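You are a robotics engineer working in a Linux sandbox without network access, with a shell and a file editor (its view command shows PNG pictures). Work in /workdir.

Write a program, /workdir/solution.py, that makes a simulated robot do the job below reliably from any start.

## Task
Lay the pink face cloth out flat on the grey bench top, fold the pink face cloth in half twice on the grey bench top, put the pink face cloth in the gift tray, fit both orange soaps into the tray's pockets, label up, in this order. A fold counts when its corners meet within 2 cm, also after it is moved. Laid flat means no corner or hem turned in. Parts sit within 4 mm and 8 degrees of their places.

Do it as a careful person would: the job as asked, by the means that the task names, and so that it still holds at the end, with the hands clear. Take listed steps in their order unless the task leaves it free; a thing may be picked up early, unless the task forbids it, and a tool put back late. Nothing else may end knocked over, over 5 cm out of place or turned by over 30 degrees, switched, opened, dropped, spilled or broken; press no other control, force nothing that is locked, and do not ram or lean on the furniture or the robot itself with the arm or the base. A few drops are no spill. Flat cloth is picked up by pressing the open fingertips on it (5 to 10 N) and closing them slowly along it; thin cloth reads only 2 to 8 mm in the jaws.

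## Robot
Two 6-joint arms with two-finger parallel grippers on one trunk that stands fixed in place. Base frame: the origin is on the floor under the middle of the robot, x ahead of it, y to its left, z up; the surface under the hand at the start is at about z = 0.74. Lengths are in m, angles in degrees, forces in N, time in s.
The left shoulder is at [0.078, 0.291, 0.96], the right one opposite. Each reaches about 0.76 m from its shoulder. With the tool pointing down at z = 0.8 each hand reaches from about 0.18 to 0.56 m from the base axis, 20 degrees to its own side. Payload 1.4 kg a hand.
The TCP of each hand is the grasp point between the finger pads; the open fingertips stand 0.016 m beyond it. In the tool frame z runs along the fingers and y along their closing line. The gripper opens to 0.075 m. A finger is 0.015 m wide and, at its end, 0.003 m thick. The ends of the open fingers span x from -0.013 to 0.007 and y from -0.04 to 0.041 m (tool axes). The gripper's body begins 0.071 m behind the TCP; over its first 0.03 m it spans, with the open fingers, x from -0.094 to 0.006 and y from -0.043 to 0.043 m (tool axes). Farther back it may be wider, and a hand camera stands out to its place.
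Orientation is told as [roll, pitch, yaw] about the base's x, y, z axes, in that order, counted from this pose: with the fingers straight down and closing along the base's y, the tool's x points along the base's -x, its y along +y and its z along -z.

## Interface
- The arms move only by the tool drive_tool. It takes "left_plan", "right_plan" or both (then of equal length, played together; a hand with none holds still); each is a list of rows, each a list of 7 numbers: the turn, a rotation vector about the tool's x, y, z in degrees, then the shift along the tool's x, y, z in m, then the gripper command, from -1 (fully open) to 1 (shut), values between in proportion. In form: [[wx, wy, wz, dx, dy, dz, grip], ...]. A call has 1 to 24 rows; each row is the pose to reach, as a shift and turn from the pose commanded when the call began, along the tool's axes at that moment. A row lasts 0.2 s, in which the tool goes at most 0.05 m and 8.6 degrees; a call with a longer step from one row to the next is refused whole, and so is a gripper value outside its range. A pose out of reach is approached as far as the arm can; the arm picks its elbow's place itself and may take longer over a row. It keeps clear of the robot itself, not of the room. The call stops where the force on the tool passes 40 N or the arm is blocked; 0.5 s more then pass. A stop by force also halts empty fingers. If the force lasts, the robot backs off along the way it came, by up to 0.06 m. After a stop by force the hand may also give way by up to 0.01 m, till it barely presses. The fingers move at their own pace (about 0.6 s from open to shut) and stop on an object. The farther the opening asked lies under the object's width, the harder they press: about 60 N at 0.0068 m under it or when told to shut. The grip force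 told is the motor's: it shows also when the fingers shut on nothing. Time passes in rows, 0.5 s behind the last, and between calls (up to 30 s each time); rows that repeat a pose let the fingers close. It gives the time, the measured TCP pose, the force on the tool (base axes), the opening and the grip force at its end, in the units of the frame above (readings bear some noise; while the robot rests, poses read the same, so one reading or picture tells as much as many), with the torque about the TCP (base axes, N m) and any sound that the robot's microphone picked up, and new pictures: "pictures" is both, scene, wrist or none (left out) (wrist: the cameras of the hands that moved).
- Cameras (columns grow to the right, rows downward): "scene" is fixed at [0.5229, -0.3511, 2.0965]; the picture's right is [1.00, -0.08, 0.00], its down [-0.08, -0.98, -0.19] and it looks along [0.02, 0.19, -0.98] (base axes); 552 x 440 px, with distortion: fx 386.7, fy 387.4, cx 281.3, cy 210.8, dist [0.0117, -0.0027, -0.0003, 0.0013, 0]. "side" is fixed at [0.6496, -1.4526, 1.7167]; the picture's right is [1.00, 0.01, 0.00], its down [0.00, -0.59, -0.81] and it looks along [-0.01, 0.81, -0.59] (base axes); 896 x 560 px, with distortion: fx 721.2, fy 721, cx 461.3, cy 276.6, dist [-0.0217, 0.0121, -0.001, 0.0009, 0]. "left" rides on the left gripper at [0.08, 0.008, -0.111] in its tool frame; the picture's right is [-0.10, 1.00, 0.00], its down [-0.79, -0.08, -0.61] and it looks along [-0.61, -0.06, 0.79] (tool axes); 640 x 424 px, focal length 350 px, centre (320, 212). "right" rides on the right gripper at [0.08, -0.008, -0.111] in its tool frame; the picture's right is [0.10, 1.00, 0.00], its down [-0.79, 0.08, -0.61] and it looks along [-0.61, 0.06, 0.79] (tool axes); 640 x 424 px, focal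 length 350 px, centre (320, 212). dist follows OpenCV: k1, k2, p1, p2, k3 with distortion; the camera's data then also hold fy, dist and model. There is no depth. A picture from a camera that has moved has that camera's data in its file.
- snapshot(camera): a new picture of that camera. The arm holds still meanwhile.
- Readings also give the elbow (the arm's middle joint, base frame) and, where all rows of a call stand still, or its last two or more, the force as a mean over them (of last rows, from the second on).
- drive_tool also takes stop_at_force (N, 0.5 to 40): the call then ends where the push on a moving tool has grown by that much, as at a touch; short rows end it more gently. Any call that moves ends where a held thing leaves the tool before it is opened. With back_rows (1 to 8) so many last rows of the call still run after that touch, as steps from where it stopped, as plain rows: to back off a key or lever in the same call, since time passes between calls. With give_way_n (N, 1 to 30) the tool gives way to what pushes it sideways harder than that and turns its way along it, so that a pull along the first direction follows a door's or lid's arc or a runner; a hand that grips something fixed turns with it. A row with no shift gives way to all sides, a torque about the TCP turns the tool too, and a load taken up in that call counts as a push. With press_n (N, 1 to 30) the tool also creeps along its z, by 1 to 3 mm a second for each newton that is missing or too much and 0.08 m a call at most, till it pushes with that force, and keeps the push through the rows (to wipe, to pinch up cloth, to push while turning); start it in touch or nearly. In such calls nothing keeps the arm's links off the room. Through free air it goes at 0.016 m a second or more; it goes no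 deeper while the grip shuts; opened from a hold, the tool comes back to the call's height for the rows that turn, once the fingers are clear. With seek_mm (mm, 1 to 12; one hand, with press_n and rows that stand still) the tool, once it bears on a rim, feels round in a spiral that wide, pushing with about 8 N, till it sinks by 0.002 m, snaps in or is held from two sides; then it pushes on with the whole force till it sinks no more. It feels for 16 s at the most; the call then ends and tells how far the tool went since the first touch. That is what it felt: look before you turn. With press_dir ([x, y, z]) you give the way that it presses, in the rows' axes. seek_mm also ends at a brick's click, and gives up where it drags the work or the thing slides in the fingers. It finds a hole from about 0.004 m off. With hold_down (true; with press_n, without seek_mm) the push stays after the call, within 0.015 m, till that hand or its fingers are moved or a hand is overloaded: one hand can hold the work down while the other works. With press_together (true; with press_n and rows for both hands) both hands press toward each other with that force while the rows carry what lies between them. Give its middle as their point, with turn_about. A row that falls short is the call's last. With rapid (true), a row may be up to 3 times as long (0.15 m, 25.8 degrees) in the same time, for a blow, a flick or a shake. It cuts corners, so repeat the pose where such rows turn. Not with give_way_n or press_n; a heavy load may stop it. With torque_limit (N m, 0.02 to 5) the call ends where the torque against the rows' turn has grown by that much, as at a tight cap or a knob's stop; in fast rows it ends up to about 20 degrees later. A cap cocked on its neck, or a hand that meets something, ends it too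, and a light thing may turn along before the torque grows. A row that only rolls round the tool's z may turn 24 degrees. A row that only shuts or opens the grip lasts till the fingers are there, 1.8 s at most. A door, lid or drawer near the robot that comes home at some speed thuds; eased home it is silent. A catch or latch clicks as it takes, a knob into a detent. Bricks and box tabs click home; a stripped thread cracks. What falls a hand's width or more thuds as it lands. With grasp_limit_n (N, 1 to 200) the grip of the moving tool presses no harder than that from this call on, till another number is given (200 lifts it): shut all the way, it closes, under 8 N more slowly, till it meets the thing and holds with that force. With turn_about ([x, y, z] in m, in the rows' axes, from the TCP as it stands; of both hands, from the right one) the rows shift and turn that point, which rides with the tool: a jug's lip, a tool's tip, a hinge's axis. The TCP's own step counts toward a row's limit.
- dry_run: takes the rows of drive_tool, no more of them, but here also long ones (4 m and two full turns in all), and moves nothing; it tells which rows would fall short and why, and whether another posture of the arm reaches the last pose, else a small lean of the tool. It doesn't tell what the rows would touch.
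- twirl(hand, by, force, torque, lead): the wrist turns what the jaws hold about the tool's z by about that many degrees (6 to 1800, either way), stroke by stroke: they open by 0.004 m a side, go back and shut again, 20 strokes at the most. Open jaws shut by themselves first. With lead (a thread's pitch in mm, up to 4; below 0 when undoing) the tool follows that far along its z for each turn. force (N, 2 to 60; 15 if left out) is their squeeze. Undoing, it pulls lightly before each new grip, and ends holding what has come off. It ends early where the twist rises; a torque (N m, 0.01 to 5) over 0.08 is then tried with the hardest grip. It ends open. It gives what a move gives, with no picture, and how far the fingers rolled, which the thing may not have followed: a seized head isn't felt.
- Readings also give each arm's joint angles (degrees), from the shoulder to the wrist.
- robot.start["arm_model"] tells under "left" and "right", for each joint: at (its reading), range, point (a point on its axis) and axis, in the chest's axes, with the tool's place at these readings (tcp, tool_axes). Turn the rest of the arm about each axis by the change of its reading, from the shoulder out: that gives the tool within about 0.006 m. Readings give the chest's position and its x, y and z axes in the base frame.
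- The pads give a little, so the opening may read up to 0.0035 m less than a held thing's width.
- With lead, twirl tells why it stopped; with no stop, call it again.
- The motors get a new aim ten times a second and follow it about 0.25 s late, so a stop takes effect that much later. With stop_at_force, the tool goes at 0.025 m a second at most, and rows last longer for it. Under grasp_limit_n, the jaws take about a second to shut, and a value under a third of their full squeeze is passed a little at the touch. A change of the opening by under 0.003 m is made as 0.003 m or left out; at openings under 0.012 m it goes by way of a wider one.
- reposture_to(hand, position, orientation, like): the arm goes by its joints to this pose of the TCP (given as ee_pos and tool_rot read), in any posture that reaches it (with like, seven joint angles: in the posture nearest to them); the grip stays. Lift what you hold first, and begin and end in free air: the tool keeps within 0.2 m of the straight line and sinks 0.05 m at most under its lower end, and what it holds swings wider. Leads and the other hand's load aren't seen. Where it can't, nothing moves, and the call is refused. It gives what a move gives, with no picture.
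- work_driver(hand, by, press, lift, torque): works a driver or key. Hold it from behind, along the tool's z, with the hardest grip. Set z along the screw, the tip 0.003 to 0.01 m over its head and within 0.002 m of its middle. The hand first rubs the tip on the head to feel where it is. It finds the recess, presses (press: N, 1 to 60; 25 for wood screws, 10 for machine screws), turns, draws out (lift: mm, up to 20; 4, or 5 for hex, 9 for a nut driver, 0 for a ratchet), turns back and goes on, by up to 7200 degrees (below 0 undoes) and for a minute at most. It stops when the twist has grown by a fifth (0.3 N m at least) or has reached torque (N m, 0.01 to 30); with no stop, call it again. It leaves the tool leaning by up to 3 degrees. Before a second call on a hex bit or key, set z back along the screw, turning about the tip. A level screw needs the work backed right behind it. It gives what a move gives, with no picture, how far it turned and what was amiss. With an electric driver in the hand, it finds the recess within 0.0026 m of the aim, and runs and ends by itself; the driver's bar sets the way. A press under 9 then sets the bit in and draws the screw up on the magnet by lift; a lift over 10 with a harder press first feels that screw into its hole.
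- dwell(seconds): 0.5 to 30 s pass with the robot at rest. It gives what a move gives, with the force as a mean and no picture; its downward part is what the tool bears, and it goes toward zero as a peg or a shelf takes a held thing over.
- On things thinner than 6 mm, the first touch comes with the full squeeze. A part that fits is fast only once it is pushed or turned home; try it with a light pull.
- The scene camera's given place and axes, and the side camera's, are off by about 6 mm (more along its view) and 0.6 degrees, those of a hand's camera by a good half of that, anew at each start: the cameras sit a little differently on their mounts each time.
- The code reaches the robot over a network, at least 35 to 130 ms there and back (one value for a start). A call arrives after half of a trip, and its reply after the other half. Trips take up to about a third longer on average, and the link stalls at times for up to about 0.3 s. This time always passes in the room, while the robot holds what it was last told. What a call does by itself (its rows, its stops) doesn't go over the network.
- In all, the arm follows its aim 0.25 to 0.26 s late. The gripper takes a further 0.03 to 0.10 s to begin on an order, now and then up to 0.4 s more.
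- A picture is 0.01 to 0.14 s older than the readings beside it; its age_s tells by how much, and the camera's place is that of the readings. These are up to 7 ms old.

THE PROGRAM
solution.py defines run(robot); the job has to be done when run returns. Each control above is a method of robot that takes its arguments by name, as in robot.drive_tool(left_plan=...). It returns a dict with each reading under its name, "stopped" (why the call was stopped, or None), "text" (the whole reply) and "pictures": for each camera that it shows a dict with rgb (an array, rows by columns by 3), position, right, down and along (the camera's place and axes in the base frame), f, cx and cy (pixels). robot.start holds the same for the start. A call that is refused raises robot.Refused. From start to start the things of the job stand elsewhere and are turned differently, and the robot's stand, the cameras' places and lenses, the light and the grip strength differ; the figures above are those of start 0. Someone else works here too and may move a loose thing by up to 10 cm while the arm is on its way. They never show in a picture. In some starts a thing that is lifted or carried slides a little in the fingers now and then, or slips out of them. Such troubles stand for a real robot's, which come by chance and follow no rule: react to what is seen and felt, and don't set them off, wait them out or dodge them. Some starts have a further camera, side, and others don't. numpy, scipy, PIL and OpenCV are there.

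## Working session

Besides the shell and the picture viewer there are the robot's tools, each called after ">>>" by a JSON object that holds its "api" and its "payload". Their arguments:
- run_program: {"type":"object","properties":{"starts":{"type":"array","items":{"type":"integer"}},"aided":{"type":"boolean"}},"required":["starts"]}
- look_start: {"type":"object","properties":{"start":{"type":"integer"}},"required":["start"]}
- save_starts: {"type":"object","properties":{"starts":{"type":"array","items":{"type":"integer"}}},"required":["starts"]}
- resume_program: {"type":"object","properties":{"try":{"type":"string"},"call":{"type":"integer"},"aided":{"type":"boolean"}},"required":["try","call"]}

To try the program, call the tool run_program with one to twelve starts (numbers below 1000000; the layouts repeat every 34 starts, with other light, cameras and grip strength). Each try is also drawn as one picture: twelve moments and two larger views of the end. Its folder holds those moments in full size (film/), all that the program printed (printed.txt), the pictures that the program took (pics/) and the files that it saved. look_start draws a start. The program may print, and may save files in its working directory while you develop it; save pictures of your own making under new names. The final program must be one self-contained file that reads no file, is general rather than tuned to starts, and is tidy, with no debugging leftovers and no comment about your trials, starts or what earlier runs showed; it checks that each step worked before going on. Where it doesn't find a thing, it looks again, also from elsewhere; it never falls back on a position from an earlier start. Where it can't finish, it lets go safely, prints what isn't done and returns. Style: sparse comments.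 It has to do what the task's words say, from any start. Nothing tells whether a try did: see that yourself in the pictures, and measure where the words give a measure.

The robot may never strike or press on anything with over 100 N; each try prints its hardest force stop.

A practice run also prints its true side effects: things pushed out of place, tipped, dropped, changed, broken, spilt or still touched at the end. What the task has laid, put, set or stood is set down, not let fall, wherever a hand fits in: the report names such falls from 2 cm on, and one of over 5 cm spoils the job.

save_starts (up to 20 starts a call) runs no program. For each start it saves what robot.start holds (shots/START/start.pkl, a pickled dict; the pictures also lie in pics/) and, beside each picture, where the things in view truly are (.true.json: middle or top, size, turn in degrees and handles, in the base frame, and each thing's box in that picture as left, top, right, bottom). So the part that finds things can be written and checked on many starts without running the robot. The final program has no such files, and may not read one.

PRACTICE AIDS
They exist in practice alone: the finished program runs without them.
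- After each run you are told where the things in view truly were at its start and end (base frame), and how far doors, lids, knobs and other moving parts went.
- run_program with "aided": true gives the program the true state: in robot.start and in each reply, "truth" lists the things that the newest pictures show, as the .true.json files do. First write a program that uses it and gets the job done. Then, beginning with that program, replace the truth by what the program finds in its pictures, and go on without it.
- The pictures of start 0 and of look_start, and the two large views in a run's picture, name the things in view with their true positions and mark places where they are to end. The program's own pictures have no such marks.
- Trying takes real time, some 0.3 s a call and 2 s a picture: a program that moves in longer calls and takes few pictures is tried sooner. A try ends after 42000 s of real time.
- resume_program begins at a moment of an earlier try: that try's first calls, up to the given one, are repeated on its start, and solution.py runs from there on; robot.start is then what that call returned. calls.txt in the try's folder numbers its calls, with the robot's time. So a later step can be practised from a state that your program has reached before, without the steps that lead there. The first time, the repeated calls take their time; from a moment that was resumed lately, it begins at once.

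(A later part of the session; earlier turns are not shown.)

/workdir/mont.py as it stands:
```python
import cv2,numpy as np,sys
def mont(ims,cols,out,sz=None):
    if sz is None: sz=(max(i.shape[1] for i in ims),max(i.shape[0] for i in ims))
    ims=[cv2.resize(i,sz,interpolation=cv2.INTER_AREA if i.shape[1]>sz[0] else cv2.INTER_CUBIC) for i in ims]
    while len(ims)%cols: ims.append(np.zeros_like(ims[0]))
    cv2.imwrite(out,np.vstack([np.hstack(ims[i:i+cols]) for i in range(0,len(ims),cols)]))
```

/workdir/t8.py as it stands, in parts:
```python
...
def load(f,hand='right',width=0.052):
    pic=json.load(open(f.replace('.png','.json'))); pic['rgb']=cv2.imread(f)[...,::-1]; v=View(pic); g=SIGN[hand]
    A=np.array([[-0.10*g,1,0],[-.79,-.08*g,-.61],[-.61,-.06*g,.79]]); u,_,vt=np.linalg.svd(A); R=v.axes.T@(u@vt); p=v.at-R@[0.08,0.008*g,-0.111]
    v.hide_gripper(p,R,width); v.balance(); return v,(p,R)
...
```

```bash
cd /workdir; cat src/z_dev.py keys.py; for i in 14 15 17 18; do echo "#### x$i"; cat src/x$i.py; done; cat an.py; cat sm.sh seg.sh tr.sh
```

```text
import time, traceback
np.set_printoptions(precision=3, suppress=True, linewidth=220)
LOG = open('log.txt', 'w'); T0 = time.time(); TRUTH = {}; NOW = [0]; VAR = {}
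def log(*a): print(*a, file=LOG, flush=True)
def dev_reply(r):
    NOW[0] = r.get('time_s', NOW[0])
    soaps = []
    for t in r.get('truth') or []:
        TRUTH[t['name']] = t
        if 'guest soap' in t['name']: soaps.append(t)
    if soaps: TRUTH['soaps'] = soaps
    extra = [l for l in r['text'].split('\n') if l.startswith(('stopped', 'left hand', 'right hand', 'sound', 'heard'))]
    if extra: log('  |', str(extra)[:230])
def dev_show(rig, hands, tag):
    for h in ([hands] if isinstance(hands, str) else hands):
        p, R = rig.pose(h); L = rig.reply
        log(f"  {tag:7s} t={L['time_s']:.0f} {h[0]} p={p} e={((p - rig.arms[h].goal[0]) * 1000).round(1)} rot={np.round(L[h + '_tool_rot'])} F={np.round(L.get(h + '_mean force', L[h + '_wrist_force']))} w={L[h + '_width']} ff={L[h + '_finger_force']}")
def dev_side(rig):
    try: dev_reply(rig.robot.snapshot(camera='side'))
    except Exception: pass
def dev_outline(o):
    c = TRUTH.get('pink face cloth'); s = ''
    if c:
        oc = np.array(c['own_corners']); s = f"open={c['lies_open']} top={c['top_z']} oc={oc.round(3).tolist()}"
    log(f"LOOK t={NOW[0]:.0f}/{time.time() - T0:.0f} area={o.area / CLOTH ** 2:.2f} angles={[round(k.angle) for k in o.corners]} {s}")
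def dev_gaps(tag, u, v):
    c = TRUTH.get('pink face cloth')
    if not c: return
    oc = np.array(c['own_corners']); B = np.array([u, v])
    log('GAPS', tag, ' '.join(f"{i}-{j}:{((B @ (oc[i, :2] - oc[j, :2])) * 1000).round().astype(int).tolist()}" for i, j in ((1, 0), (2, 3), (0, 3), (1, 2))), 'z', ((oc[:, 2] - BENCH) * 1000).round().astype(int).tolist(), 'max', round(1000 * max(norm(a[:2] - b[:2]) for a in oc for b in oc)))
def which(robot):
    k = np.array(robot.start['pictures']['scene']['position'])
    return min(KEYS, key=lambda i: np.linalg.norm(KEYS[i] - k))

def dev_pose(pose): return f"{(pose[0] * 1000).round(1)} {Rot.from_matrix(pose[1]).as_euler('xyz', degrees=True).round(1)}".replace('  ', ' ')
def dev_misfit():
    t = TRUTH.get('wooden gift tray')
    if not t: return ''
    tray = level_pose(t['centre'], 0.772, t['yaw'])
    fits = [(misfit(level_pose(s['centre'], s['centre'][2], s['yaw']), tray, k), s['tilt']) for s in TRUTH.get('soaps', []) for k in (0, 1)]
    return ' '.join(f"true {(f[0][0] * 1000).round(1)} {f[0][1]:.0f} {f[1]}" for f in fits if norm(f[0][0][:2]) < 0.04) + f" tray {t['centre'][:2]} {t['yaw']}"

def dev_resync(rig):
    for h in HANDS:
        R = tool(55 * SIGN[h]); p = over((0.21, 0.53 * SIGN[h]), 0.17, R)
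        rig.reply = rig.robot.reposture_to(hand=h, position=p.tolist(), orientation=Rot.from_matrix(R @ DOWN).as_euler('xyz', degrees=True).tolist())
        rig.arms[h].sent = rig.arms[h].goal = (p, R)
def true_pairs(u, v):
    """fold 1: {hand: top - bottom}"""
    oc = np.array(TRUTH['pink face cloth']['own_corners']); k = np.argsort(-oc[:, :2] @ v); out = {}
    for h, pair in zip(HANDS, (k[:2], k[2:])):
        b, t = pair[np.argsort(oc[pair, 2])]; out[h] = (t, b)
    return out
def dev_state(tag, u, v):
    c = TRUTH['pink face cloth']; oc = np.array(c['own_corners']); B = np.array([u, v]); P = VAR.get('pairs')
    if not P: return
    r = lambda a: np.round(np.asarray(a) * 1000).astype(int).tolist()
    A, Bq, C, D = P['right'][1], P['right'][0], P['left'][0], P['left'][1]
    d = lambda i, j: r(B @ (oc[i, :2] - oc[j, :2]))
    far = norm(oc[A, :2] - oc[D, :2]) > 0.15
    log('ST', tag, f"B-A{d(Bq, A)} C-D{d(C, D)}" if far else f"B{d(Bq, A)} C{d(C, A)} D{d(D, A)} max={round(1000 * max(norm(a[:2] - b[:2]) for a in oc for b in oc))}",
        'z', r(oc[[A, Bq, C, D], 2] - BENCH), 'A', r(B @ oc[A, :2]), *(['D', r(B @ oc[D, :2])] if far else []), 'top', r(c['top_z'] - BENCH), f't={NOW[0]:.0f}')
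    SHOTS.append((NOW[0], tag, oc[[A, Bq, C, D]].tolist())); __import__('json').dump(SHOTS, open('shots.json', 'w'))
SHOTS = []
dev_gaps = dev_state
def dev_track(tag, job, u, v):
    """own corners (ordered as at the flat look) and fingertips, in u, v"""
    oc = np.array(TRUTH['pink face cloth']['own_corners'])[VAR['order']]; B = np.array([u, v])
    r = lambda a: np.round(np.asarray(a) * 1000).astype(int).tolist()
    f = lambda p: r(np.r_[B @ p[:2], p[2] - BENCH])
    log('TR', tag, 'L tip', f(tips(*job.rig.pose('left'))), 'C', f(oc[0]), 'D', f(oc[3]), 'sh', r(B @ job.shift['left']), '| R tip', f(tips(*job.rig.pose('right'))), 'B', f(oc[1]), 'A', f(oc[2]), 'sh', r(B @ job.shift['right']), 'top', r(TRUTH['pink face cloth']['top_z'] - BENCH))
def dev_order(quad):
    oc = np.array(TRUTH['pink face cloth']['own_corners'])[:, :2]
    VAR['order'] = k = [int(np.argmin(np.linalg.norm((oc - oc.mean(0)) - (q - quad.mean(0)), axis=1))) for q in quad]
    VAR['pairs'] = dict(left=(k[0], k[3]), right=(k[1], k[2]))
def dev_bite(job, spots, u, v):
    job.rig.stay(HANDS, pictures='wrist'); dev_reply(job.rig.robot.snapshot(camera='scene')); dev_track('pinch', job, u, v)
    oc = np.array(TRUTH['pink face cloth']['own_corners'])[VAR['order']]
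    log('BITE', *[f"{h[0]} gauged {(s.at - s.mark) @ u * 1000:.0f} true {265 - (oc[j, :2] - oc[i, :2]) @ u * 1000:.0f}" for (h, s), (i, j) in zip(spots.items(), ((0, 3), (1, 2)))])
KEYS= {0: [0.5229, -0.3511, 2.0965], 1: [0.714, -0.3639, 2.1057], 2: [0.797, -0.1178, 2.093], 3: [0.4942, 0.3049, 2.0258], 4: [0.6223, -0.3479, 2.1127], 5: [0.4034, -0.0348, 2.1077], 6: [0.5946, 0.2754, 2.0359], 7: [0.5277, 0.2607, 2.0621], 8: [0.7397, -0.2101, 2.1163], 9: [0.6429, -0.1826, 2.1044], 10: [0.7607, 0.1437, 2.0873], 11: [0.8035, 0.1129, 2.0745], 12: [0.7441, -0.4067, 2.0466], 13: [0.3264, -0.0575, 2.0821], 14: [0.7221, 0.1651, 2.0787], 15: [0.4911, -0.2925, 2.0989], 16: [0.6945, -0.3607, 2.138], 17: [0.5243, -0.3061, 2.1474], 18: [0.1679, 0.4354, 2.1281], 19: [0.8094, 0.187, 2.0704], 20: [0.43, -0.2379, 2.1285], 21: [0.7866, 0.2136, 2.0382], 22: [0.6829, 0.2871, 2.0397], 23: [0.7053, 0.2442, 2.0534], 24: [0.7151, 0.3512, 2.0177], 25: [0.1763, 0.2641, 2.0189], 26: [0.6223, 0.2111, 2.0816], 27: [0.5901, 0.2713, 2.0471], 28: [0.7445, -0.4944, 2.0152], 29: [0.3325, 0.0525, 2.1316], 30: [0.454, 0.0749, 2.1238], 31: [0.2004, -0.1664, 2.0695], 32: [0.5699, -0.2863, 2.107], 33: [0.4721, 0.2937, 2.0472]}
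#### x14

def defaults():
    VAR.update(k=1, attempts=10, corner=15, soap_attempts=3, looks=5, feel=4.0, bias={1:0.001,2:0.001,4:-0.003}, low2=0,
               o=-0.011, past=0.0, skew=0.005, slide=0.115, top=0.145, topx=-0.04, push1=6.0, step1=0.003, most=0.72, d1=0.027, s1=0.022, least=14, h1=0.024, shut=0.0012,
               keep=1.0, lay=((0.06, [(0.045, 0.018), (0.028, 0.004)]), (0.03, [(0.008, 0)]), (0.02, [(0, 0)]), (0.02, [(-0.001, 0)]), (0.02, [(-0.001, 0)])), d2=0.034, s2=0.045, step2=0.006, least2=0, h2=0.03, out2=20, past2=-0.003, u2=0.0, push2=8.0,
               d3=0.046, step3=0.012, out3=35, back3=0.01, s3=0.05, push3=8.0, down=[(0.06,0.15),(0.06,0.105),(0.04,0.07),(0.015,0.042),(0,0.026)],
               off3=[(-0.005,0.027,0.02),(-0.013,0.028,0.036),(-0.022,0.034,0.05),(-0.035,0.05,0.055),(-0.04,0.08)])
def peek(job,hand,target,yaw,pitch,dist,roll=0):
    rig=job.rig
    for dp in (0,6,12,-6):
        R=tool(yaw,pitch+dp,roll); ray=R@unit([-0.33,0,0.94]); cam=np.r_[target[:2]+job.shift[hand],target[2]]-dist*ray
        p=cam-R@[0.08,0,-0.111]; end=tips(p,R)
        if end[2]-BENCH<0.065: p=p+(0.065-end[2]+BENCH)*UP
        if reaches(hand,p,R): rig.travel({hand:(p,R)},SPAN,hold=1,pictures='wrist'); return True
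    log('  no peek',hand,round(yaw),pitch)
def views(job, corner, u, v, tag, ws):
    for hand,yaw,pitch in ws:
        if peek(job,hand,np.r_[corner,BENCH+0.015],bearing(u)+yaw,pitch,0.19): dev_state(tag,u,v)
def after_stow(job):
    o=job.look(); a=bearing(job.tray[0]-base_of('right'))+35; w=heading(a+wrap(bearing(job.tray[1][:,0])-a,90)); dev_state('stow',-left_of(w),w)
    d=o.centre-points_of(job.tray,BED)[:2]; q=o.quad(); log('off centre',(d@-left_of(w)).round(3),(d@w).round(3),round(wrap(bearing(q[1]-q[0])-bearing(w),90))); return o,norm(d),w
def run(robot):
    try: main(robot)
    except Exception: log('  | EXC',traceback.format_exc()[-600:])
#### x15

def relay(job, o, kind):
    """lift the packet by one side and lay it down again"""
    log('RELAY', kind); rig=job.rig; q,u,v=job.frame_of(o)
    hand,edge,w,bite,mark={'open':('right',q[2]-0.04*u,v,0.046,q[2]-0.02*u),'tubes':('right',(q[0]+q[1])/2,u,0.05,(q[0]+3*q[1])/4),
                      'spine':('left',(q[0]+q[3])/2,-v,0.05,q[3]-0.03*u),'corner':('right',q[2],unit(v-u),0.052,q[2])}[kind]
    at=edge+bite*w; s=1 if hand=='right' and kind!='tubes' else -1; yaw=bearing(w)-90*s
    turns=job.steady(hand,(at-0.03*w,yaw,8*s),(at,yaw,42*s))
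    if not turns: log('  | no reach'); return
    ax=np.r_[-left_of(w),0]
    spot=Spot(at,mark,turn_of(-math.radians(8)*ax)@turns[0],w,0.012); leant=turn_of(math.radians(38)*ax)@spot.R
    if job.pinch(q,{hand:spot},bite+0.018,4,True,push=8.0):
        rig.stay([hand],pictures='wrist'); dev_state('held',u,v); a=spot.at
        if job.carry({hand:[(a+0.005*w,0.05,None,spot.stop(0,0)[3]),(a+0.025*w,0.1),(a+0.04*w,0.15)]},{hand:leant},hold=2,pictures='wrist'):
            dev_state('hang',u,v)
            job.carry({hand:[(a+x*w,z) for x,z in VAR['down']]},{hand:leant},0.014,hold=1,pictures='wrist'); dev_state('down',u,v)
            job.carry({hand:[(a+x*w,*r) for x,*r in VAR['off3']]},{hand:leant},0.012,pictures='wrist')
    job.let_go([hand],0.05)
STARTS=[2,3,12,19,22,26,5,9,10,8,4,33]
def main(robot):
    dev_reply(robot.start); n=which(robot); i=STARTS.index(n) if n in STARTS else 0; defaults()
    V=dict(low2=[0,0.013][i%2], s2=[0.03,0.05,0.075][i//2%3], kinds=np.roll(['open','tubes','corner','spine'],-(i//3)).tolist()[:3])
    VAR.update(V); log('VAR',V); VAR['down']=[(0.05,0.105),(0.035,0.07),(0.012,0.04),(0,0.02)]; VAR['off3']=[(x,z-0.006,*r) for x,z,*r in VAR['off3']]
    rig=Rig(robot); job=Cloth(rig)
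    for _ in range(2):
        VAR['pairs']=None
        o=job.spread(); q,u,v=job.frame_of(o)
        job.first_fold(o); o=job.look()
        if o.area<0.58*CLOTH**2: break
    else: return
    q,u,v=job.frame_of(o); dev_state('fold1',u,v)
    for _ in range(2):
        job.second_fold(o); o=job.look(); dev_state('fold2',u,v)
        if o.area<0.34*CLOTH**2: break
    else: return
    q,u,v=job.frame_of(o)
    views(job,q[2]-0.015*u+0.015*v,u,v,'views',(('right',90,25),('right',60,10)))
    for kind in V['kinds']:
        if NOW[0]>420: break
        relay(job,o,kind); o=job.look(); q,u,v=job.frame_of(o); dev_state('after '+kind,u,v)
        if o.area>0.36*CLOTH**2: break
#### x17
def main(robot):
    dev_reply(robot.start); defaults()
    rig=Rig(robot); dev_resync(rig); job=Cloth(rig)
    o=job.look(); q,u,v=job.frame_of(o); P=VAR['pairs']=true_pairs(u,v); VAR['order']=[P['left'][0],P['right'][0],P['right'][1],P['left'][1]]; dev_state('fold1',u,v)
    job.second_fold(o)
    o=job.look(); dev_state('fold2',u,v); q,u,v=job.frame_of(o)
    job.stow(o); after_stow(job)
#### x18
def peek(job,hand,target,yaw,pitch,dist,roll=0):
    """camera `dist` from target, which is seen 12 degrees above the picture's middle (clear of the fingers)"""
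    rig=job.rig; R=tool(yaw,pitch,roll); ray=R@unit([-0.33,0,0.94]); cam=np.r_[target[:2]+job.shift[hand],target[2]]-dist*ray
    p=cam-R@[0.08,0,-0.111]; end=tips(p,R); log('peek',hand,yaw,pitch,'tips z',round(end[2]-BENCH,3),reaches(hand,p,R))
    if end[2]-BENCH<0.05: p=p+(0.05-end[2]+BENCH)*UP
    if reaches(hand,p,R): rig.rise([hand],0.09); rig.travel({hand:(p,R)},SPAN,hold=1,pictures='wrist')
def main(robot):
    dev_reply(robot.start); defaults()
    rig=Rig(robot); dev_resync(rig); job=Cloth(rig)
    o=job.look(); q,u,v=job.frame_of(o)
    t=np.r_[q[3]-0.0*v,BENCH+0.015]
    for yaw,pitch in ((-135,20),(-125,30),(-110,38),(-90,38)): peek(job,'left',t,yaw,pitch,0.2)
    rig.park()
    for yaw,pitch in ((105,38),(110,30)): peek(job,'right',t,yaw,pitch,0.2)
import re,sys,numpy as np
def nums(s): return [np.array(eval(x)) for x in re.findall(r'\[[-\d, ]+\]',s)]
r=sys.argv[1]
for n in sys.argv[2:]:
    L=open(f'runs/{r}_start{n}/log.txt').read().split('\n')
    try: i1=[i for i,l in enumerate(L) if l=='FOLD1'][-1]; i2=[i for i,l in enumerate(L) if l=='FOLD2'][-1]
    except IndexError: continue
    f1=[l for l in L[i1:i2] if l.startswith('TR')]; f2=[l for l in L[i2:] if l.startswith('TR')]
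    st1=nums([l for l in L if l.startswith('ST fold1')][-1]); st2=nums([l for l in L if l.startswith('ST fold2')][-1])
    get=lambda f,t:(nums([l for l in f if l.startswith('TR '+t)][-1]) if any(l.startswith('TR '+t) for l in f) else None)
    bite=[l for l in L[i1:i2] if l.startswith('BITE')][-1][5:].replace('gauged ','').replace('true ','/')
    p=get(f1,'placed'); o=get(f1,'open')
    s=f'{n:>2} F1 {bite:20s}'
    if p: s+=f" Ltip-D {p[0][:2]-p[3]-p[2][:2]} Rtip-A {p[4][:2]-p[7]-p[6][:2]} C-D {p[1][:2]-p[2][:2]}>{st1[1]} B-A {p[5][:2]-p[6][:2]}>{st1[0]}"
    print(re.sub(r'\[ +','[',re.sub(' +',' ',s)))
    k=get(f2,'pinch'); p=get(f2,'placed'); o=get(f2,'open')
    if p: print(re.sub(r'\[ +','[',re.sub(' +',' ',f"   F2 tip-D0 {k[0][:2]-k[3]-st1[4]} pinch tip-C {k[0][:2]-k[3]-k[1][:2]} placed tip-A {p[0][:2]-p[3]-p[6][:2]} tip-C {p[0][:2]-p[3]-p[1][:2]} C-A {p[1][:2]-p[6][:2]}>{st2[1]} D-A {p[2][:2]-p[6][:2]}>{st2[2]} Amoved {p[6][:2]-st1[3]} dsh {p[3]-k[3]}")))
r=$1; shift
for n in "$@"; do echo == $n $(grep -h "^LOOK\|^PULL\|^LAY" runs/${r}_start$n/log.txt | sed 's/LOOK t=\([0-9]*\).*area=\([0-9.]*\).*/\2/; s/PULL.*/P/; s/LAY \(.\).*/L\1/' | tr '\n' ' '); grep -h "^VAR\|^ST \|  |\|None\|Failed\|off centre\|^NOTE${X}" runs/${r}_start$n/log.txt | grep -v "^ST views" | sed 's/np.float64//g' | tr -d "'" | cut -c1-${W:-170}; done
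r=$1; a=$2; b=$3; shift 3
for n in "$@"; do echo == $n; awk "/^$a/{f=1} /^$b/{f=0} f" runs/${r}_start$n/log.txt | grep -v "^LOOK\|^$a" | grep -v "${V:-carry}" | sed 's/np.float64//g; s/  */ /g; s/\. / /g; s/\.\]/]/g; s/\[ /[/g' | tr -d "'" | cut -c1-${W:-130}; done
grep -v "${V:-carry}" runs/$1*/log.txt | grep -v "^LOOK" | cut -c1-200 | tr -d ',' | sed 's/R tip \[[0-9]* -5[0-9 ]*\]//; s/L tip \[[0-9]* 5[0-9][0-9] [0-9 ]*\]//; s/ sh \[[-0-9 ]*\]//g'; ls runs/$1*/pics | grep "left.png\|right.png" | tr '\n' ' ' | sed 's/.png//g; s/_left/l/g; s/_right/r/g'
```

```bash
cd /workdir; cat pv.py; python3 an.py 026 2 3 12 19 22 5 9 10 8 4 33; ls runs/026_start10/pics | tail -40 | tr '\n' ' '; cat runs/026_start10/pics/$(ls runs/026_start10/pics | grep right.json | tail -1); grep "^ST" runs/026_start10/log.txt
```

```text
import sys,glob,cv2,os
from mont import mont
d=glob.glob('runs/'+sys.argv[1]+'*')[0]; cols=int(sys.argv[2]); w=int(sys.argv[3])
fs=[]
for a in sys.argv[4:]: fs+=sorted(glob.glob(d+'/pics/'+a+'*.png')) or sorted(glob.glob(d+'/'+a+'*.png')) or sorted(glob.glob(d+'/'+a+'*.jpg'))
ims=[]
for f in fs:
    im=cv2.imread(f)
    if f.endswith(('left.png','right.png')): im=im[::-1,::-1][130:,100:540].copy()
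    cv2.putText(im,f.split('/')[-1][:-4],(5,22),0,0.7,(0,0,255),2); ims.append(im)
mont(ims,cols,'v/m0.png',(w,int(w*ims[0].shape[0]/ims[0].shape[1]))); print(len(ims))
 2 F1 l 33 /20 r 29 /16 Ltip-D [-7 -16] Rtip-A [-12 33] C-D [-32 -11]>[10 -11] B-A [-42 -4]>[-2 -9]
 F2 tip-D0 [5 -24] pinch tip-C [-10 2] placed tip-A [-7 26] tip-C [-8 8] C-A [1 18]>[1 0] D-A [-16 24]>[-2 16] Amoved [2 1] dsh [-9 -4]
 3 F1 l 19 /35 r 26 /18 Ltip-D [-51 -6] Rtip-A [-62 46] C-D [-13 -13]>[6 -9] B-A [-27 0]>[-11 -7]
 F2 tip-D0 [-12 -21] pinch tip-C [-25 -6] placed tip-A [-12 63] tip-C [-8 20] C-A [-4 43]>[-7 19] D-A [-6 54]>[-13 29] Amoved [-15 -34] dsh [-20 -19]
12 F1 l 32 /40 r 30 /19 Ltip-D [-26 -50] Rtip-A [-37 -6] C-D [-29 -9]>[12 -10] B-A [-36 -4]>[0 -8]
 F2 tip-D0 [-43 -44] pinch tip-C [-51 -31] placed tip-A [-51 57] tip-C [-45 18] C-A [-6 39]>[-11 -6] D-A [-21 54]>[-20 7] Amoved [-6 -49] dsh [-8 -35]
19 F1 l 30 /27 r 33 /28 Ltip-D [-28 -30] Rtip-A [-57 14] C-D [-25 -15]>[10 -13] B-A [-38 3]>[-12 -3]
 F2 tip-D0 [-38 -33] pinch tip-C [-48 -13] placed tip-A [-49 45] tip-C [-37 6] C-A [-12 39]>[-16 -5] D-A [-37 69]>[-25 2] Amoved [3 -15] dsh [-17 -10]
22 F1 l 26 /15 r 29 /22 Ltip-D [-26 -34] Rtip-A [-32 21] C-D [-28 -15]>[16 -10] B-A [-39 -9]>[-1 -10]
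 F2 tip-D0 [-57 -32] pinch tip-C [-61 -22] placed tip-A [-49 26] tip-C [-25 3] C-A [-24 23]>[-28 -23] D-A [-44 42]>[-41 -16] Amoved [-9 2] dsh [-47 -9]
 5 F1 l 27 /27 r 30 /29 Ltip-D [-4 -39] Rtip-A [-35 -1] C-D [-27 -11]>[4 -5] B-A [-33 -9]>[-7 -5]
 F2 tip-D0 [-18 -27] pinch tip-C [-21 -4] placed tip-A [10 79] tip-C [10 28] C-A [0 51]>[-11 6] D-A [-8 58]>[-13 18] Amoved [-32 -47] dsh [-30 -14]
 9 F1 l 31 /18 r 30 /39 Ltip-D [-33 -32] Rtip-A [-39 20] C-D [-30 -12]>[17 -13] B-A [-35 -2]>[12 -10]
 F2 tip-D0 [-3 -28] pinch tip-C [-15 -12] placed tip-A [-10 15] tip-C [-28 -5] C-A [18 20]>[12 8] D-A [-3 32]>[-10 18] Amoved [4 8] dsh [2 -4]
10 F1 l 26 /20 r 26 /23 Ltip-D [-6 -35] Rtip-A [-38 7] C-D [-23 -17]>[15 -12] B-A [-35 -8]>[1 -7]
 F2 tip-D0 [-28 -25] pinch tip-C [-38 -15] placed tip-A [-50 57] tip-C [-56 33] C-A [6 24]>[8 -7] D-A [-9 53]>[-5 6] Amoved [4 -30] dsh [14 -16]
 8 F1 l 41 /31 r 35 /21 Ltip-D [-46 -22] Rtip-A [-97 18] C-D [-46 -16]>[12 -12] B-A [-55 -11]>[-6 -5]
 F2 tip-D0 [-63 -18] pinch tip-C [-69 -6] placed tip-A [-65 46] tip-C [-67 22] C-A [2 24]>[-7 -8] D-A [-17 61]>[-23 7] Amoved [-9 -9] dsh [-6 5]
 4 F1 l 25 /19 r 25 /23 Ltip-D [-19 -46] Rtip-A [-37 -1] C-D [-25 -15]>[7 -16] B-A [-31 -8]>[-9 -10]
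 F2 tip-D0 [-67 -30] pinch tip-C [-58 -7] placed tip-A [-74 12] tip-C [-46 10] C-A [-28 2]>[-18 0] D-A [-32 37]>[-34 13] Amoved [0 11] dsh [-12 12]
33 F1 l 27 /27 r 31 /16 Ltip-D [-32 -54] Rtip-A [-56 1] C-D [-30 -16]>[5 -17] B-A [-48 -5]>[-10 -13]
 F2 tip-D0 [-70 -47] pinch tip-C [-69 -34] placed tip-A [-78 10] tip-C [-75 3] C-A [-3 7]>[-6 -3] D-A [-18 60]>[-19 0] Amoved [0 7] dsh [0 11]
190_right.json 190_right.png 192_right.json 192_right.png 194_right.json 194_right.png 199_scene.json 199_scene.png 201_left.json 201_left.png 205_left.json 205_left.png 211_left.json 211_left.png 213_left.json 213_left.png 215_left.json 215_left.png 217_left.json 217_left.png 220_left.json 220_left.png 224_scene.json 224_scene.png 226_right.json 226_right.png 229_right.json 229_right.png 234_right.json 234_right.png 237_right.json 237_right.png 239_right.json 239_right.png 241_right.json 241_right.png 243_right.json 243_right.png 248_scene.json 248_scene.png {"position": [0.3571, -0.0774, 0.9065], "right": [0.0959, 0.7865, 0.6101], "down": [0.692, -0.4933, 0.5271], "along": [0.7155, 0.3716, -0.5915], "f": 349.6, "cx": 320.0, "cy": 212.0, "age_s": 0.079}ST fold1 B-A[1, -7] C-D[15, -12] z [3, 16, 15, 3] A [473, 6] D [461, 273] top 24 t=126
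ST fold2 B[0, -8] C[8, -7] D[-5, 6] max=18 z [3, 8, 14, 27] A [477, -24] top 43 t=179
ST views B[0, -8] C[8, -7] D[-5, 6] max=18 z [3, 8, 14, 27] A [478, -7] top 43 t=185
ST views B[0, -8] C[8, -7] D[-5, 6] max=18 z [3, 8, 14, 27] A [478, -7] top 43 t=187
ST held B[1, -8] C[16, -8] D[8, -5] max=18 z [7, 15, 26, 25] A [462, 12] top 39 t=203
ST hang B[0, -7] C[14, -5] D[7, -3] max=15 z [140, 148, 161, 158] A [421, 44] top 161 t=206
ST down B[0, -8] C[14, -7] D[7, -4] max=16 z [22, 30, 43, 40] A [449, 25] top 53 t=209
ST after corner B[29, -35] C[21, -28] D[7, -6] max=48 z [14, 22, 33, 37] A [472, 63] top 42 t=217
ST held B[27, -36] C[20, -25] D[8, -3] max=48 z [13, 22, 34, 37] A [471, 64] top 41 t=237
ST hang B[22, -4] C[16, -7] D[5, -23] max=25 z [55, 46, 76, 105] A [481, 66] top 180 t=240
ST down B[6, -26] C[-1, -61] D[-10, -41] max=61 z [3, 3, 17, 24] A [487, 89] top 53 t=243
ST after spine B[6, -52] C[-2, -86] D[-9, -68] max=86 z [3, 3, 16, 25] A [486, 169] top 52 t=250
ST held B[10, -53] C[8, -72] D[-3, -73] max=75 z [3, 2, 18, 27] A [487, 189] top 51 t=269
ST hang B[6, -31] C[-1, -46] D[-11, -45] max=46 z [8, 121, 153, 163] A [495, 199] top 173 t=272
ST down B[4, -66] C[-4, -82] D[-14, -81] max=83 z [3, 3, 34, 44] A [496, 204] top 53 t=276
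ST after open B[4, -61] C[-1, -106] D[-8, -89] max=107 z [3, 3, 19, 37] A [479, 214] top 45 t=283
```

```bash
cd /workdir; head -5 runs/026_start10/calls.txt | cut -c1-200; grep -n "18[3-8]\.[0-9]" runs/026_start10/calls.txt | cut -c1-160; ls runs/026_start10; cat mont.py; cat fake.py | head -70
```

```text
1 0.2 s dry_run
2 2.6 s drive_tool
3 2.7 s snapshot
4 3.2 s dry_run
5 6.0 s drive_tool
147:147 184.7 s drive_tool
148:148 184.8 s dry_run
149:149 186.8 s drive_tool
150:150 186.9 s dry_run
151:151 188.8 s drive_tool
152:152 188.9 s dry_run
calls.txt
film
film.png
log.txt
pics
printed.txt
shots.json
solution.py
import cv2,numpy as np,sys
def mont(ims,cols,out,sz=None):
    if sz is None: sz=(max(i.shape[1] for i in ims),max(i.shape[0] for i in ims))
    ims=[cv2.resize(i,sz,interpolation=cv2.INTER_AREA if i.shape[1]>sz[0] else cv2.INTER_CUBIC) for i in ims]
    while len(ims)%cols: ims.append(np.zeros_like(ims[0]))
    cv2.imwrite(out,np.vstack([np.hstack(ims[i:i+cols]) for i in range(0,len(ims),cols)]))
# dry check: kinematic robot with a painted flat cloth
import pickle,json,sys,numpy as np,cv2
G={}; exec(open('solution.py').read(),G); globals().update({k:v for k,v in G.items() if not k.startswith('__')})
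import os
SEQ=eval(os.environ.get('SEQ','[0,1,2,3,4]'))
class Fake:
    class Refused(Exception): pass
    def __init__(s,n):
        s.start=pickle.load(open(f'shots/{n}/start.pkl','rb')); s.start['truth']=json.load(open(f'shots/{n}/pics/000_scene.true.json'))['things']; s.st=dict(s.start); s.looks=0
        s.polys=[None,[(.54,.28),(.30,.27),(.29,.02),(.46,.04),(.53,.15)],[(.575,.283),(.31,.283),(.31,.018),(.575,.018)],[(.47,.283),(.335,.283),(.335,.018),(.47,.018)],[(.47,.15),(.335,.15),(.335,.018),(.47,.018)]]
        v=View(s.start['pictures']['scene']); v.balance(); o=find_cloth(v); s.polys[0]=o.points; t=find_tray(v); G['find_tray']=lambda view:t
    def paint(s,cam):
        cam=dict(cam); im=np.full(cam['rgb'].shape,150,np.uint8); P=np.array(s.polys[SEQ[min(max(s.looks-1,0),len(SEQ)-1)]]); P=np.vstack([np.linspace(a,b,30) for a,b in zip(P,np.roll(P,-1,0))])
        cv2.fillPoly(im,[np.clip(View(cam).pixels(np.c_[P,np.full(len(P),0.743)]),-5000,5000).astype(np.int32)],(220,160,162)); cam['rgb']=im; return cam
    def drive_tool(s,**k):
        s.st=dict(s.st); s.st['text']=''; s.st['pictures']={}
        for h in('left','right'):
            if h+'_plan' in k:
                rows=np.array(k[h+'_plan']); assert len(rows)<=24
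                assert np.linalg.norm(np.diff(np.vstack([np.zeros(3),rows[:,3:6]]),axis=0),axis=1).max()<=(0.15 if k.get("rapid") else 0.05)
                R=Rot.from_euler('xyz',s.st[h+'_tool_rot'],degrees=True).as_matrix()@DOWN; r=rows[-1]
                p=np.array(s.st[h+'_ee_pos'])+R@r[3:6]; R=R@Rot.from_rotvec(r[:3],degrees=True).as_matrix()
                s.st[h+'_ee_pos']=list(p); s.st[h+'_tool_rot']=list(Rot.from_matrix(R@DOWN).as_euler('xyz',degrees=True))
                s.st[h+'_width']=max(0.003,(1-r[6])/2*SPAN); s.st[h+'_finger_force']=50*(r[6]>0.9)
                if k.get('pictures'):
                    g=SIGN[h]; A=np.array([[-0.10*g,1,0],[-.79,-.08*g,-.61],[-.61,-.06*g,.79]])@R.T
                    s.st['pictures'][h]=s.paint(dict(s.start['pictures'][h],position=p+R@[0.08,0.008*g,-0.111],right=A[0],down=A[1],along=A[2]))
        s.st['time_s']+=0.2*len(rows)+0.6
        return s.st
    def reposture_to(s,hand,position,orientation):
        s.st=dict(s.st); s.st[hand+'_ee_pos']=position; s.st[hand+'_tool_rot']=orientation; return s.st
    def dry_run(s,**k):
        assert all(len(v)<=24 for v in k.values()); return dict(text='every row is in reach')
    def snapshot(s,camera):
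        s.looks+=camera=='scene'; return dict(truth=s.start['truth'],text='',pictures={camera:s.paint(s.start['pictures'][camera])})
for n in map(int,sys.argv[1:]):
    f=Fake(n); G['run'](f); print(n,f.st['time_s'])
```

```bash
cd /workdir; cat > vw.py <<'E'
import json,sys,cv2,glob,os,numpy as np
from mont import mont
def shots(run,n,tag,hand='right'):
    d=f'runs/{run}_start{n}'; calls=[(int(l.split()[0]),float(l.split()[1])) for l in open(d+'/calls.txt')]
    out=[]
    for t,g,oc in json.load(open(d+'/shots.json')):
        if g==tag:
            k=min((c for c in calls if os.path.exists(f'{d}/pics/{c[0]:03d}_{hand}.png')),key=lambda c:abs(c[1]-t))[0]
            out.append((f'{d}/pics/{k:03d}_{hand}',np.array(oc)))
    return out
if __name__=='__main__':
    ims=[]
    for n in sys.argv[4:]:
        f,oc=shots(sys.argv[1],n,sys.argv[2])[int(sys.argv[3])]
        im=cv2.imread(f+'.png')[::-1,::-1][170:400,150:490].copy()
        d=((oc-oc[0])*1000).round().astype(int)
        cv2.putText(im,f'{n} '+' '.join(f'{a}{x[0]},{x[1]},{x[2]}' for a,x in zip('BCD',d[1:])),(3,14),0,0.45,(255,0,0),1); ims.append(im)
    mont(ims,3,'v/m0.png',(540,365))
E
python3 vw.py 026 views 0 10 33 2 8 12 19 4 9 5
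```

```text
(no output)
```

View /workdir/v/m0.png

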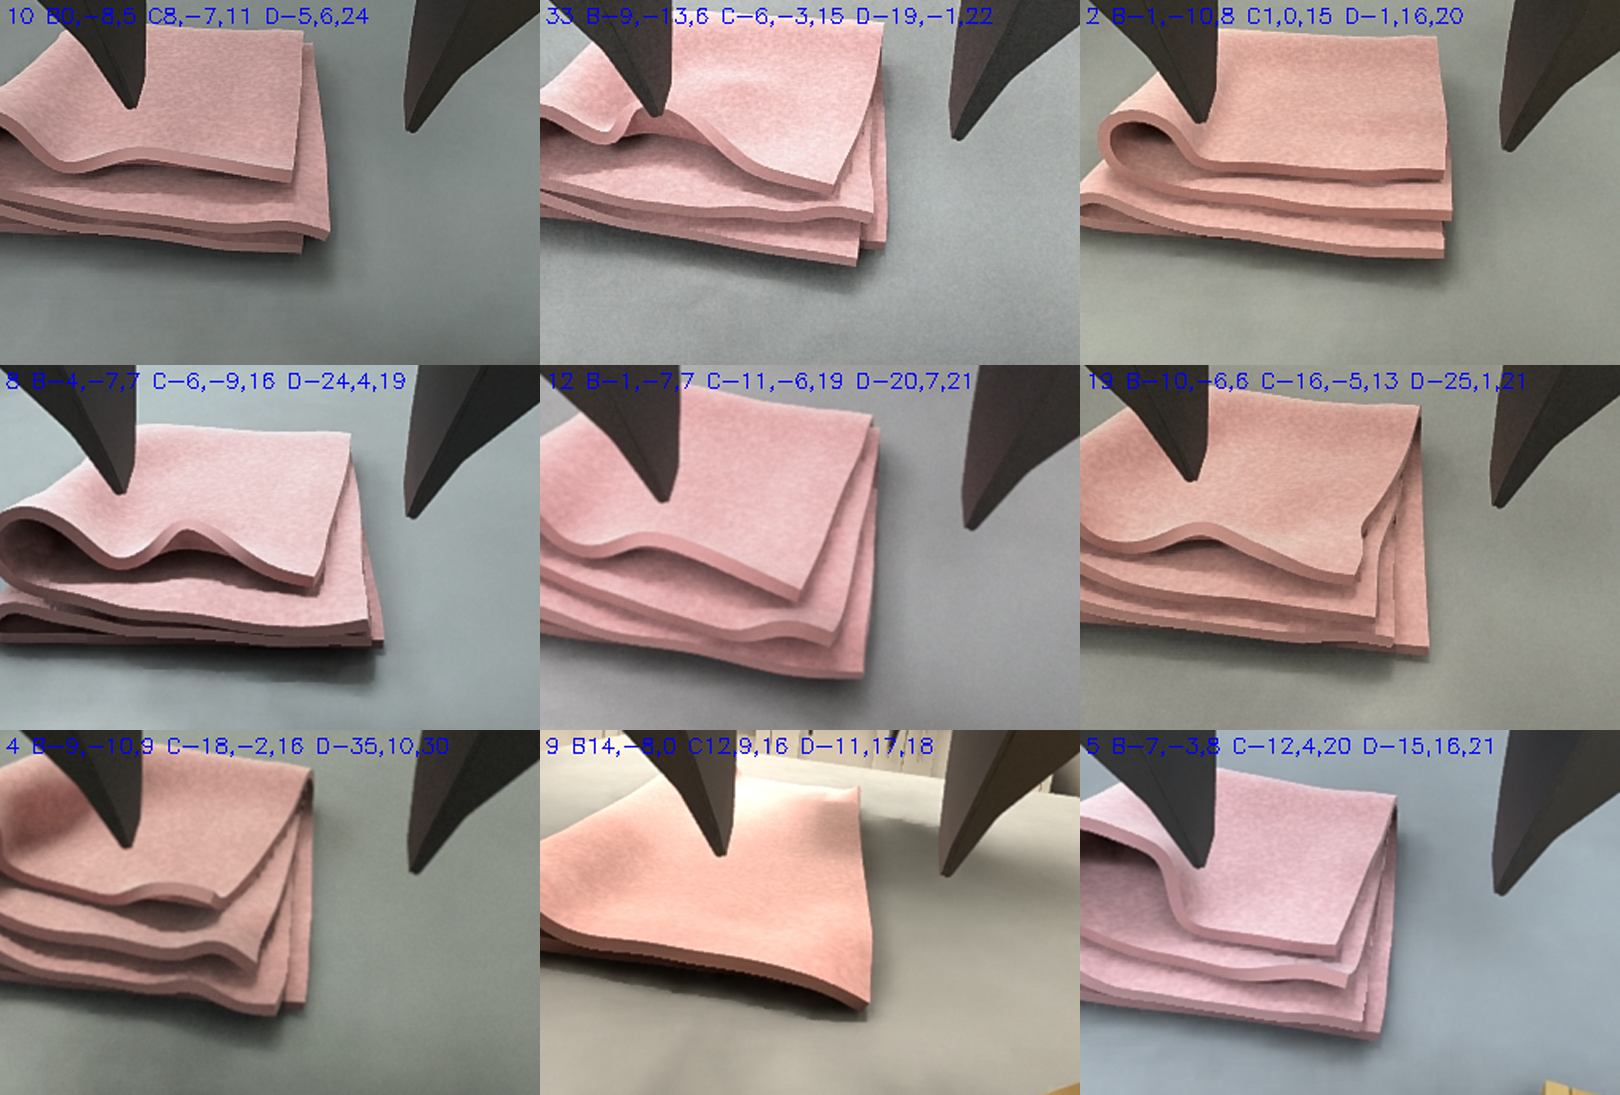

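```bash
cd /workdir; for n in 2 3 12 19 22 5 9 10 8 4 33; do echo $n $(grep -h "LEVEL" runs/026_start$n/log.txt | sed 's/  LEVEL //; s/layers=//; s/bench=//; s/step=//; s/ trim=.*/;/' | head -5) ; done; V="carry\|touch" W=150 sh seg.sh 026 FOLD2 RELAY 19 8
```

```text
2 l 1 4.8 -0.6; r 1 5.7 0.5; l 2 1.2 4.9; r 4 1.4 9.2; r 4 4.7 9.7;
3 l 1 3.1 0.7; r 1 9.6 0.8; l 2 5.5 3.8; r 4 7.6 6.9; r 4 4.1 8.5;
12 l 1 -0.5 2.3; r 1 6.8 0.5; l 2 -0.7 3.9; r 4 4.5 8.4; r 4 2.7 6.6;
19 l 1 1.1 1.3; r 1 4.6 1.1; l 2 1.6 4.1; r 4 2.4 7.6; r 4 4.4 10.8;
22 l 1 4.1 -0.1; r 1 2.6 1.6; l 2 -0.3 5.1; r 4 1.4 10.3; l 4 -0.8 10.8;
5 l 1 1.0 -1.6; r 1 4.1 1.5; l 2 -1.6 3.8; r 4 2.3 9.9; l 4 1.9 7.6;
9 l 1 5.3 -1.1; r 1 2.3 1.7; l 2 -0.6 4.3; r 4 1.3 7.8; l 4 -0.9 10.9;
10 l 1 2.4 0.4; r 1 3.4 1.3; l 2 -0.0 4.1; r 4 3.3 10.9; l 4 -0.4 9.9;
8 l 1 -0.5 2.1; r 1 8.2 0.1; l 2 -0.4 4.0; l 4 -0.6 8.4; r 4 0.2 10.3;
4 l 1 1.8 1.5; r 1 1.5 2.4; l 2 0.1 4.0; l 4 -0.1 9.6; r 4 3.3 10.2;
33 l 1 -0.8 3.0; r 1 5.7 1.0; l 2 -0.0 4.3; l 4 -0.6 8.7; r 4 2.9 9.1;
== 19
 sight left [3 1] [6 -3] 0.95
 sight left [0 0] [9 -2] 0.95
 sight left [-3 1] [9 -2] 0.87
 gauge l in=1.5 side=4.2 level=4.0
 LEVEL l layers=2 bench=1.6 step=4.1 trim=-3.5
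 pinch t=153 l p=[0.432 0.258 0.76 ] e=[-0.1 9.3 3.7] rot=[-17 -13 7] F=[-2 3 15] w=0.0069 ff=20.4
TR pinch L tip [451, 235, 7] C [493, 249, 9] D [474, 261, 3] sh [6, -1] | R tip [179, -535, 171] B [476, 3, 10] A [488, 6, 3] sh [-8, 2] top 27
TR top L tip [444, 141, 92] C [488, 147, 94] D [468, 172, 75] sh [6, -1] | R tip [178, -535, 171] B [476, 3, 10] A [488, 6, 3] sh [-8, 2] top 117
TR lay L tip [443, 92, 66] C [490, 99, 63] D [472, 124, 61] sh [6, -1] | R tip [178, -535, 171] B [476, 3, 10] A [488, 6, 3] sh [-8, 2] top 100
 sight left [-13 6] [6 -1] 0.96
TR lay L tip [435, 64, 35] C [480, 64, 32] D [459, 98, 43] sh [-6, 5] | R tip [178, -535, 170] B [477, 2, 11] A [488, 5, 3] sh [-8, 2] top 70
 sight left [-2 2] [-7 5] 0.97
TR lay L tip [432, 48, 30] C [478, 50, 33] D [451, 82, 42] sh [-8, 7] | R tip [178, -535, 170] B [480, -10, 11] A [491, -8, 3] sh [-8, 2] top 61
 sight left [4 -12] [-9 7] 0.97
TR lay L tip [435, 29, 30] C [483, 36, 33] D [456, 63, 45] sh [-5, -5] | R tip [178, -535, 170] B [478, -15, 11] A [491, -13, 3] sh [-8, 2] top 59
 sight left [-4 -6] [-5 -5] 0.96
TR lay L tip [431, 21, 31] C [479, 26, 35] D [454, 56, 42] sh [-9, -11] | R tip [178, -535, 170] B [478, -15, 10] A [491, -13, 3] sh [-8, 2] top 62
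 sight left [-2 0] [-9 -11] 0.95
TR placed L tip [431, 21, 31] C [479, 26, 35] D [454, 56, 42] sh [-11, -11] | R tip [178, -535, 170] B [478, -15, 10] A [491, -13, 3] sh [-8, 2] top 6
TR low L tip [426, 26, 20] C [467, 27, 33] D [443, 60, 33] sh [-11, -11] | R tip [178, -534, 170] B [476, -14, 10] A [488, -11, 3] sh [-8, 2] top 53
TR pinned L tip [433, 2, 27] C [481, -2, 25] D [448, 57, 38] sh [-11, -11] | R tip [178, -534, 170] B [490, -5, 10] A [500, 0, 3] sh [-8, 2] top 45
TR open L tip [434, 1, 68] C [484, -4, 17] D [475, 2, 24] sh [-11, -11] | R tip [178, -534, 170] B [490, -6, 10] A [500, 0, 3] sh [-8, 2] top 41
ST fold2 B[-10, -6] C[-16, -5] D[-25, 2] max=25 z [3, 9, 16, 24] A [500, 0] top 41 t=180
ST views B[-11, -5] C[-17, -3] D[-24, 4] max=25 z [3, 9, 16, 24] A [495, -44] top 41 t=186
ST views B[-11, -5] C[-17, -3] D[-24, 4] max=25 z [3, 9, 16, 24] A [495, -44] top 41 t=188
== 8
 sight left [10 13] [8 -23] 0.94
 sight left [0 2] [18 -10] 0.94
 sight left [4 0] [18 -8] 0.87
 gauge l in=-0.8 side=-4.6 level=0.8
 LEVEL l layers=2 bench=-0.4 step=4.0 trim=-3.6
 pinch t=139 l p=[0.429 0.253 0.755] e=[-1.7 9.2 0 ] rot=[-18 -22 16] F=[-1 2 13] w=0.0063 ff=29.9
TR pinch L tip [469, 188, 3] C [517, 205, 26] D [499, 214, 3] sh [21, -11] | R tip [133, -548, 171] B [511, -43, 15] A [517, -37, 3] sh [2, -10] top 3
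TR top L tip [466, 83, 96] C [518, 83, 120] D [497, 105, 99] sh [21, -11] | R tip [132, -548, 171] B [511, -43, 14] A [517, -37, 3] sh [2, -10] top 12
TR lay L tip [463, 31, 66] C [515, 20, 86] D [493, 53, 72] sh [21, -11] | R tip [132, -547, 171] B [511, -43, 14] A [517, -37, 3] sh [2, -10] top 92
 sight left [-2 18] [22 -8] 0.98
TR lay L tip [462, 20, 34] C [515, 6, 54] D [495, 41, 40] sh [22, 8] | R tip [132, -547, 171] B [511, -44, 13] A [516, -38, 3] sh [2, -10] top 66
 sight left [1 0] [20 10] 0.98
TR lay L tip [463, 1, 31] C [515, -13, 51] D [495, 23, 37] sh [23, 7] | R tip [132, -547, 171] B [511, -45, 13] A [516, -39, 3] sh [2, -10] top 62
 sight left [0 -1] [21 10] 0.98
TR lay L tip [463, -8, 31] C [516, -23, 50] D [495, 14, 37] sh [23, 6] | R tip [132, -547, 171] B [509, -51, 11] A [515, -45, 3] sh [2, -10] top 62
 sight left [-3 -6] [21 9] 0.98
TR lay L tip [459, -15, 31] C [512, -30, 51] D [492, 6, 37] sh [19, 1] | R tip [132, -547, 171] B [504, -58, 11] A [510, -53, 3] sh [2, -10] top 63
 sight left [-3 -7] [18 3] 0.97
TR placed L tip [456, -21, 31] C [508, -37, 50] D [489, 0, 36] sh [15, -6] | R tip [132, -547, 171] B [499, -67, 11] A [506, -61, 3] sh [2, -10] top 6
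TR low L tip [454, -13, 16] C [499, -27, 47] D [485, 7, 25] sh [15, -6] | R tip [132, -547, 171] B [504, -63, 13] A [510, -57, 3] sh [2, -10] top 50
TR pinned L tip [459, -37, 22] C [513, -63, 19] D [494, -46, 28] sh [15, -6] | R tip [132, -547, 171] B [515, -62, 10] A [520, -55, 3] sh [2, -10] top
TR open L tip [459, -39, 66] C [513, -63, 19] D [496, -48, 22] sh [15, -6] | R tip [132, -547, 171] B [515, -62, 10] A [520, -55, 3] sh [2, -10] top 4
ST fold2 B[-5, -6] C[-7, -8] D[-23, 7] max=24 z [3, 10, 19, 22] A [520, -55] top 44 t=169
ST views B[-5, -6] C[-7, -8] D[-23, 7] max=24 z [3, 10, 19, 22] A [521, -59] top 44 t=175
ST views B[-5, -6] C[-7, -8] D[-23, 7] max=24 z [3, 10, 19, 22] A [521, -59] top 44 t=177
```

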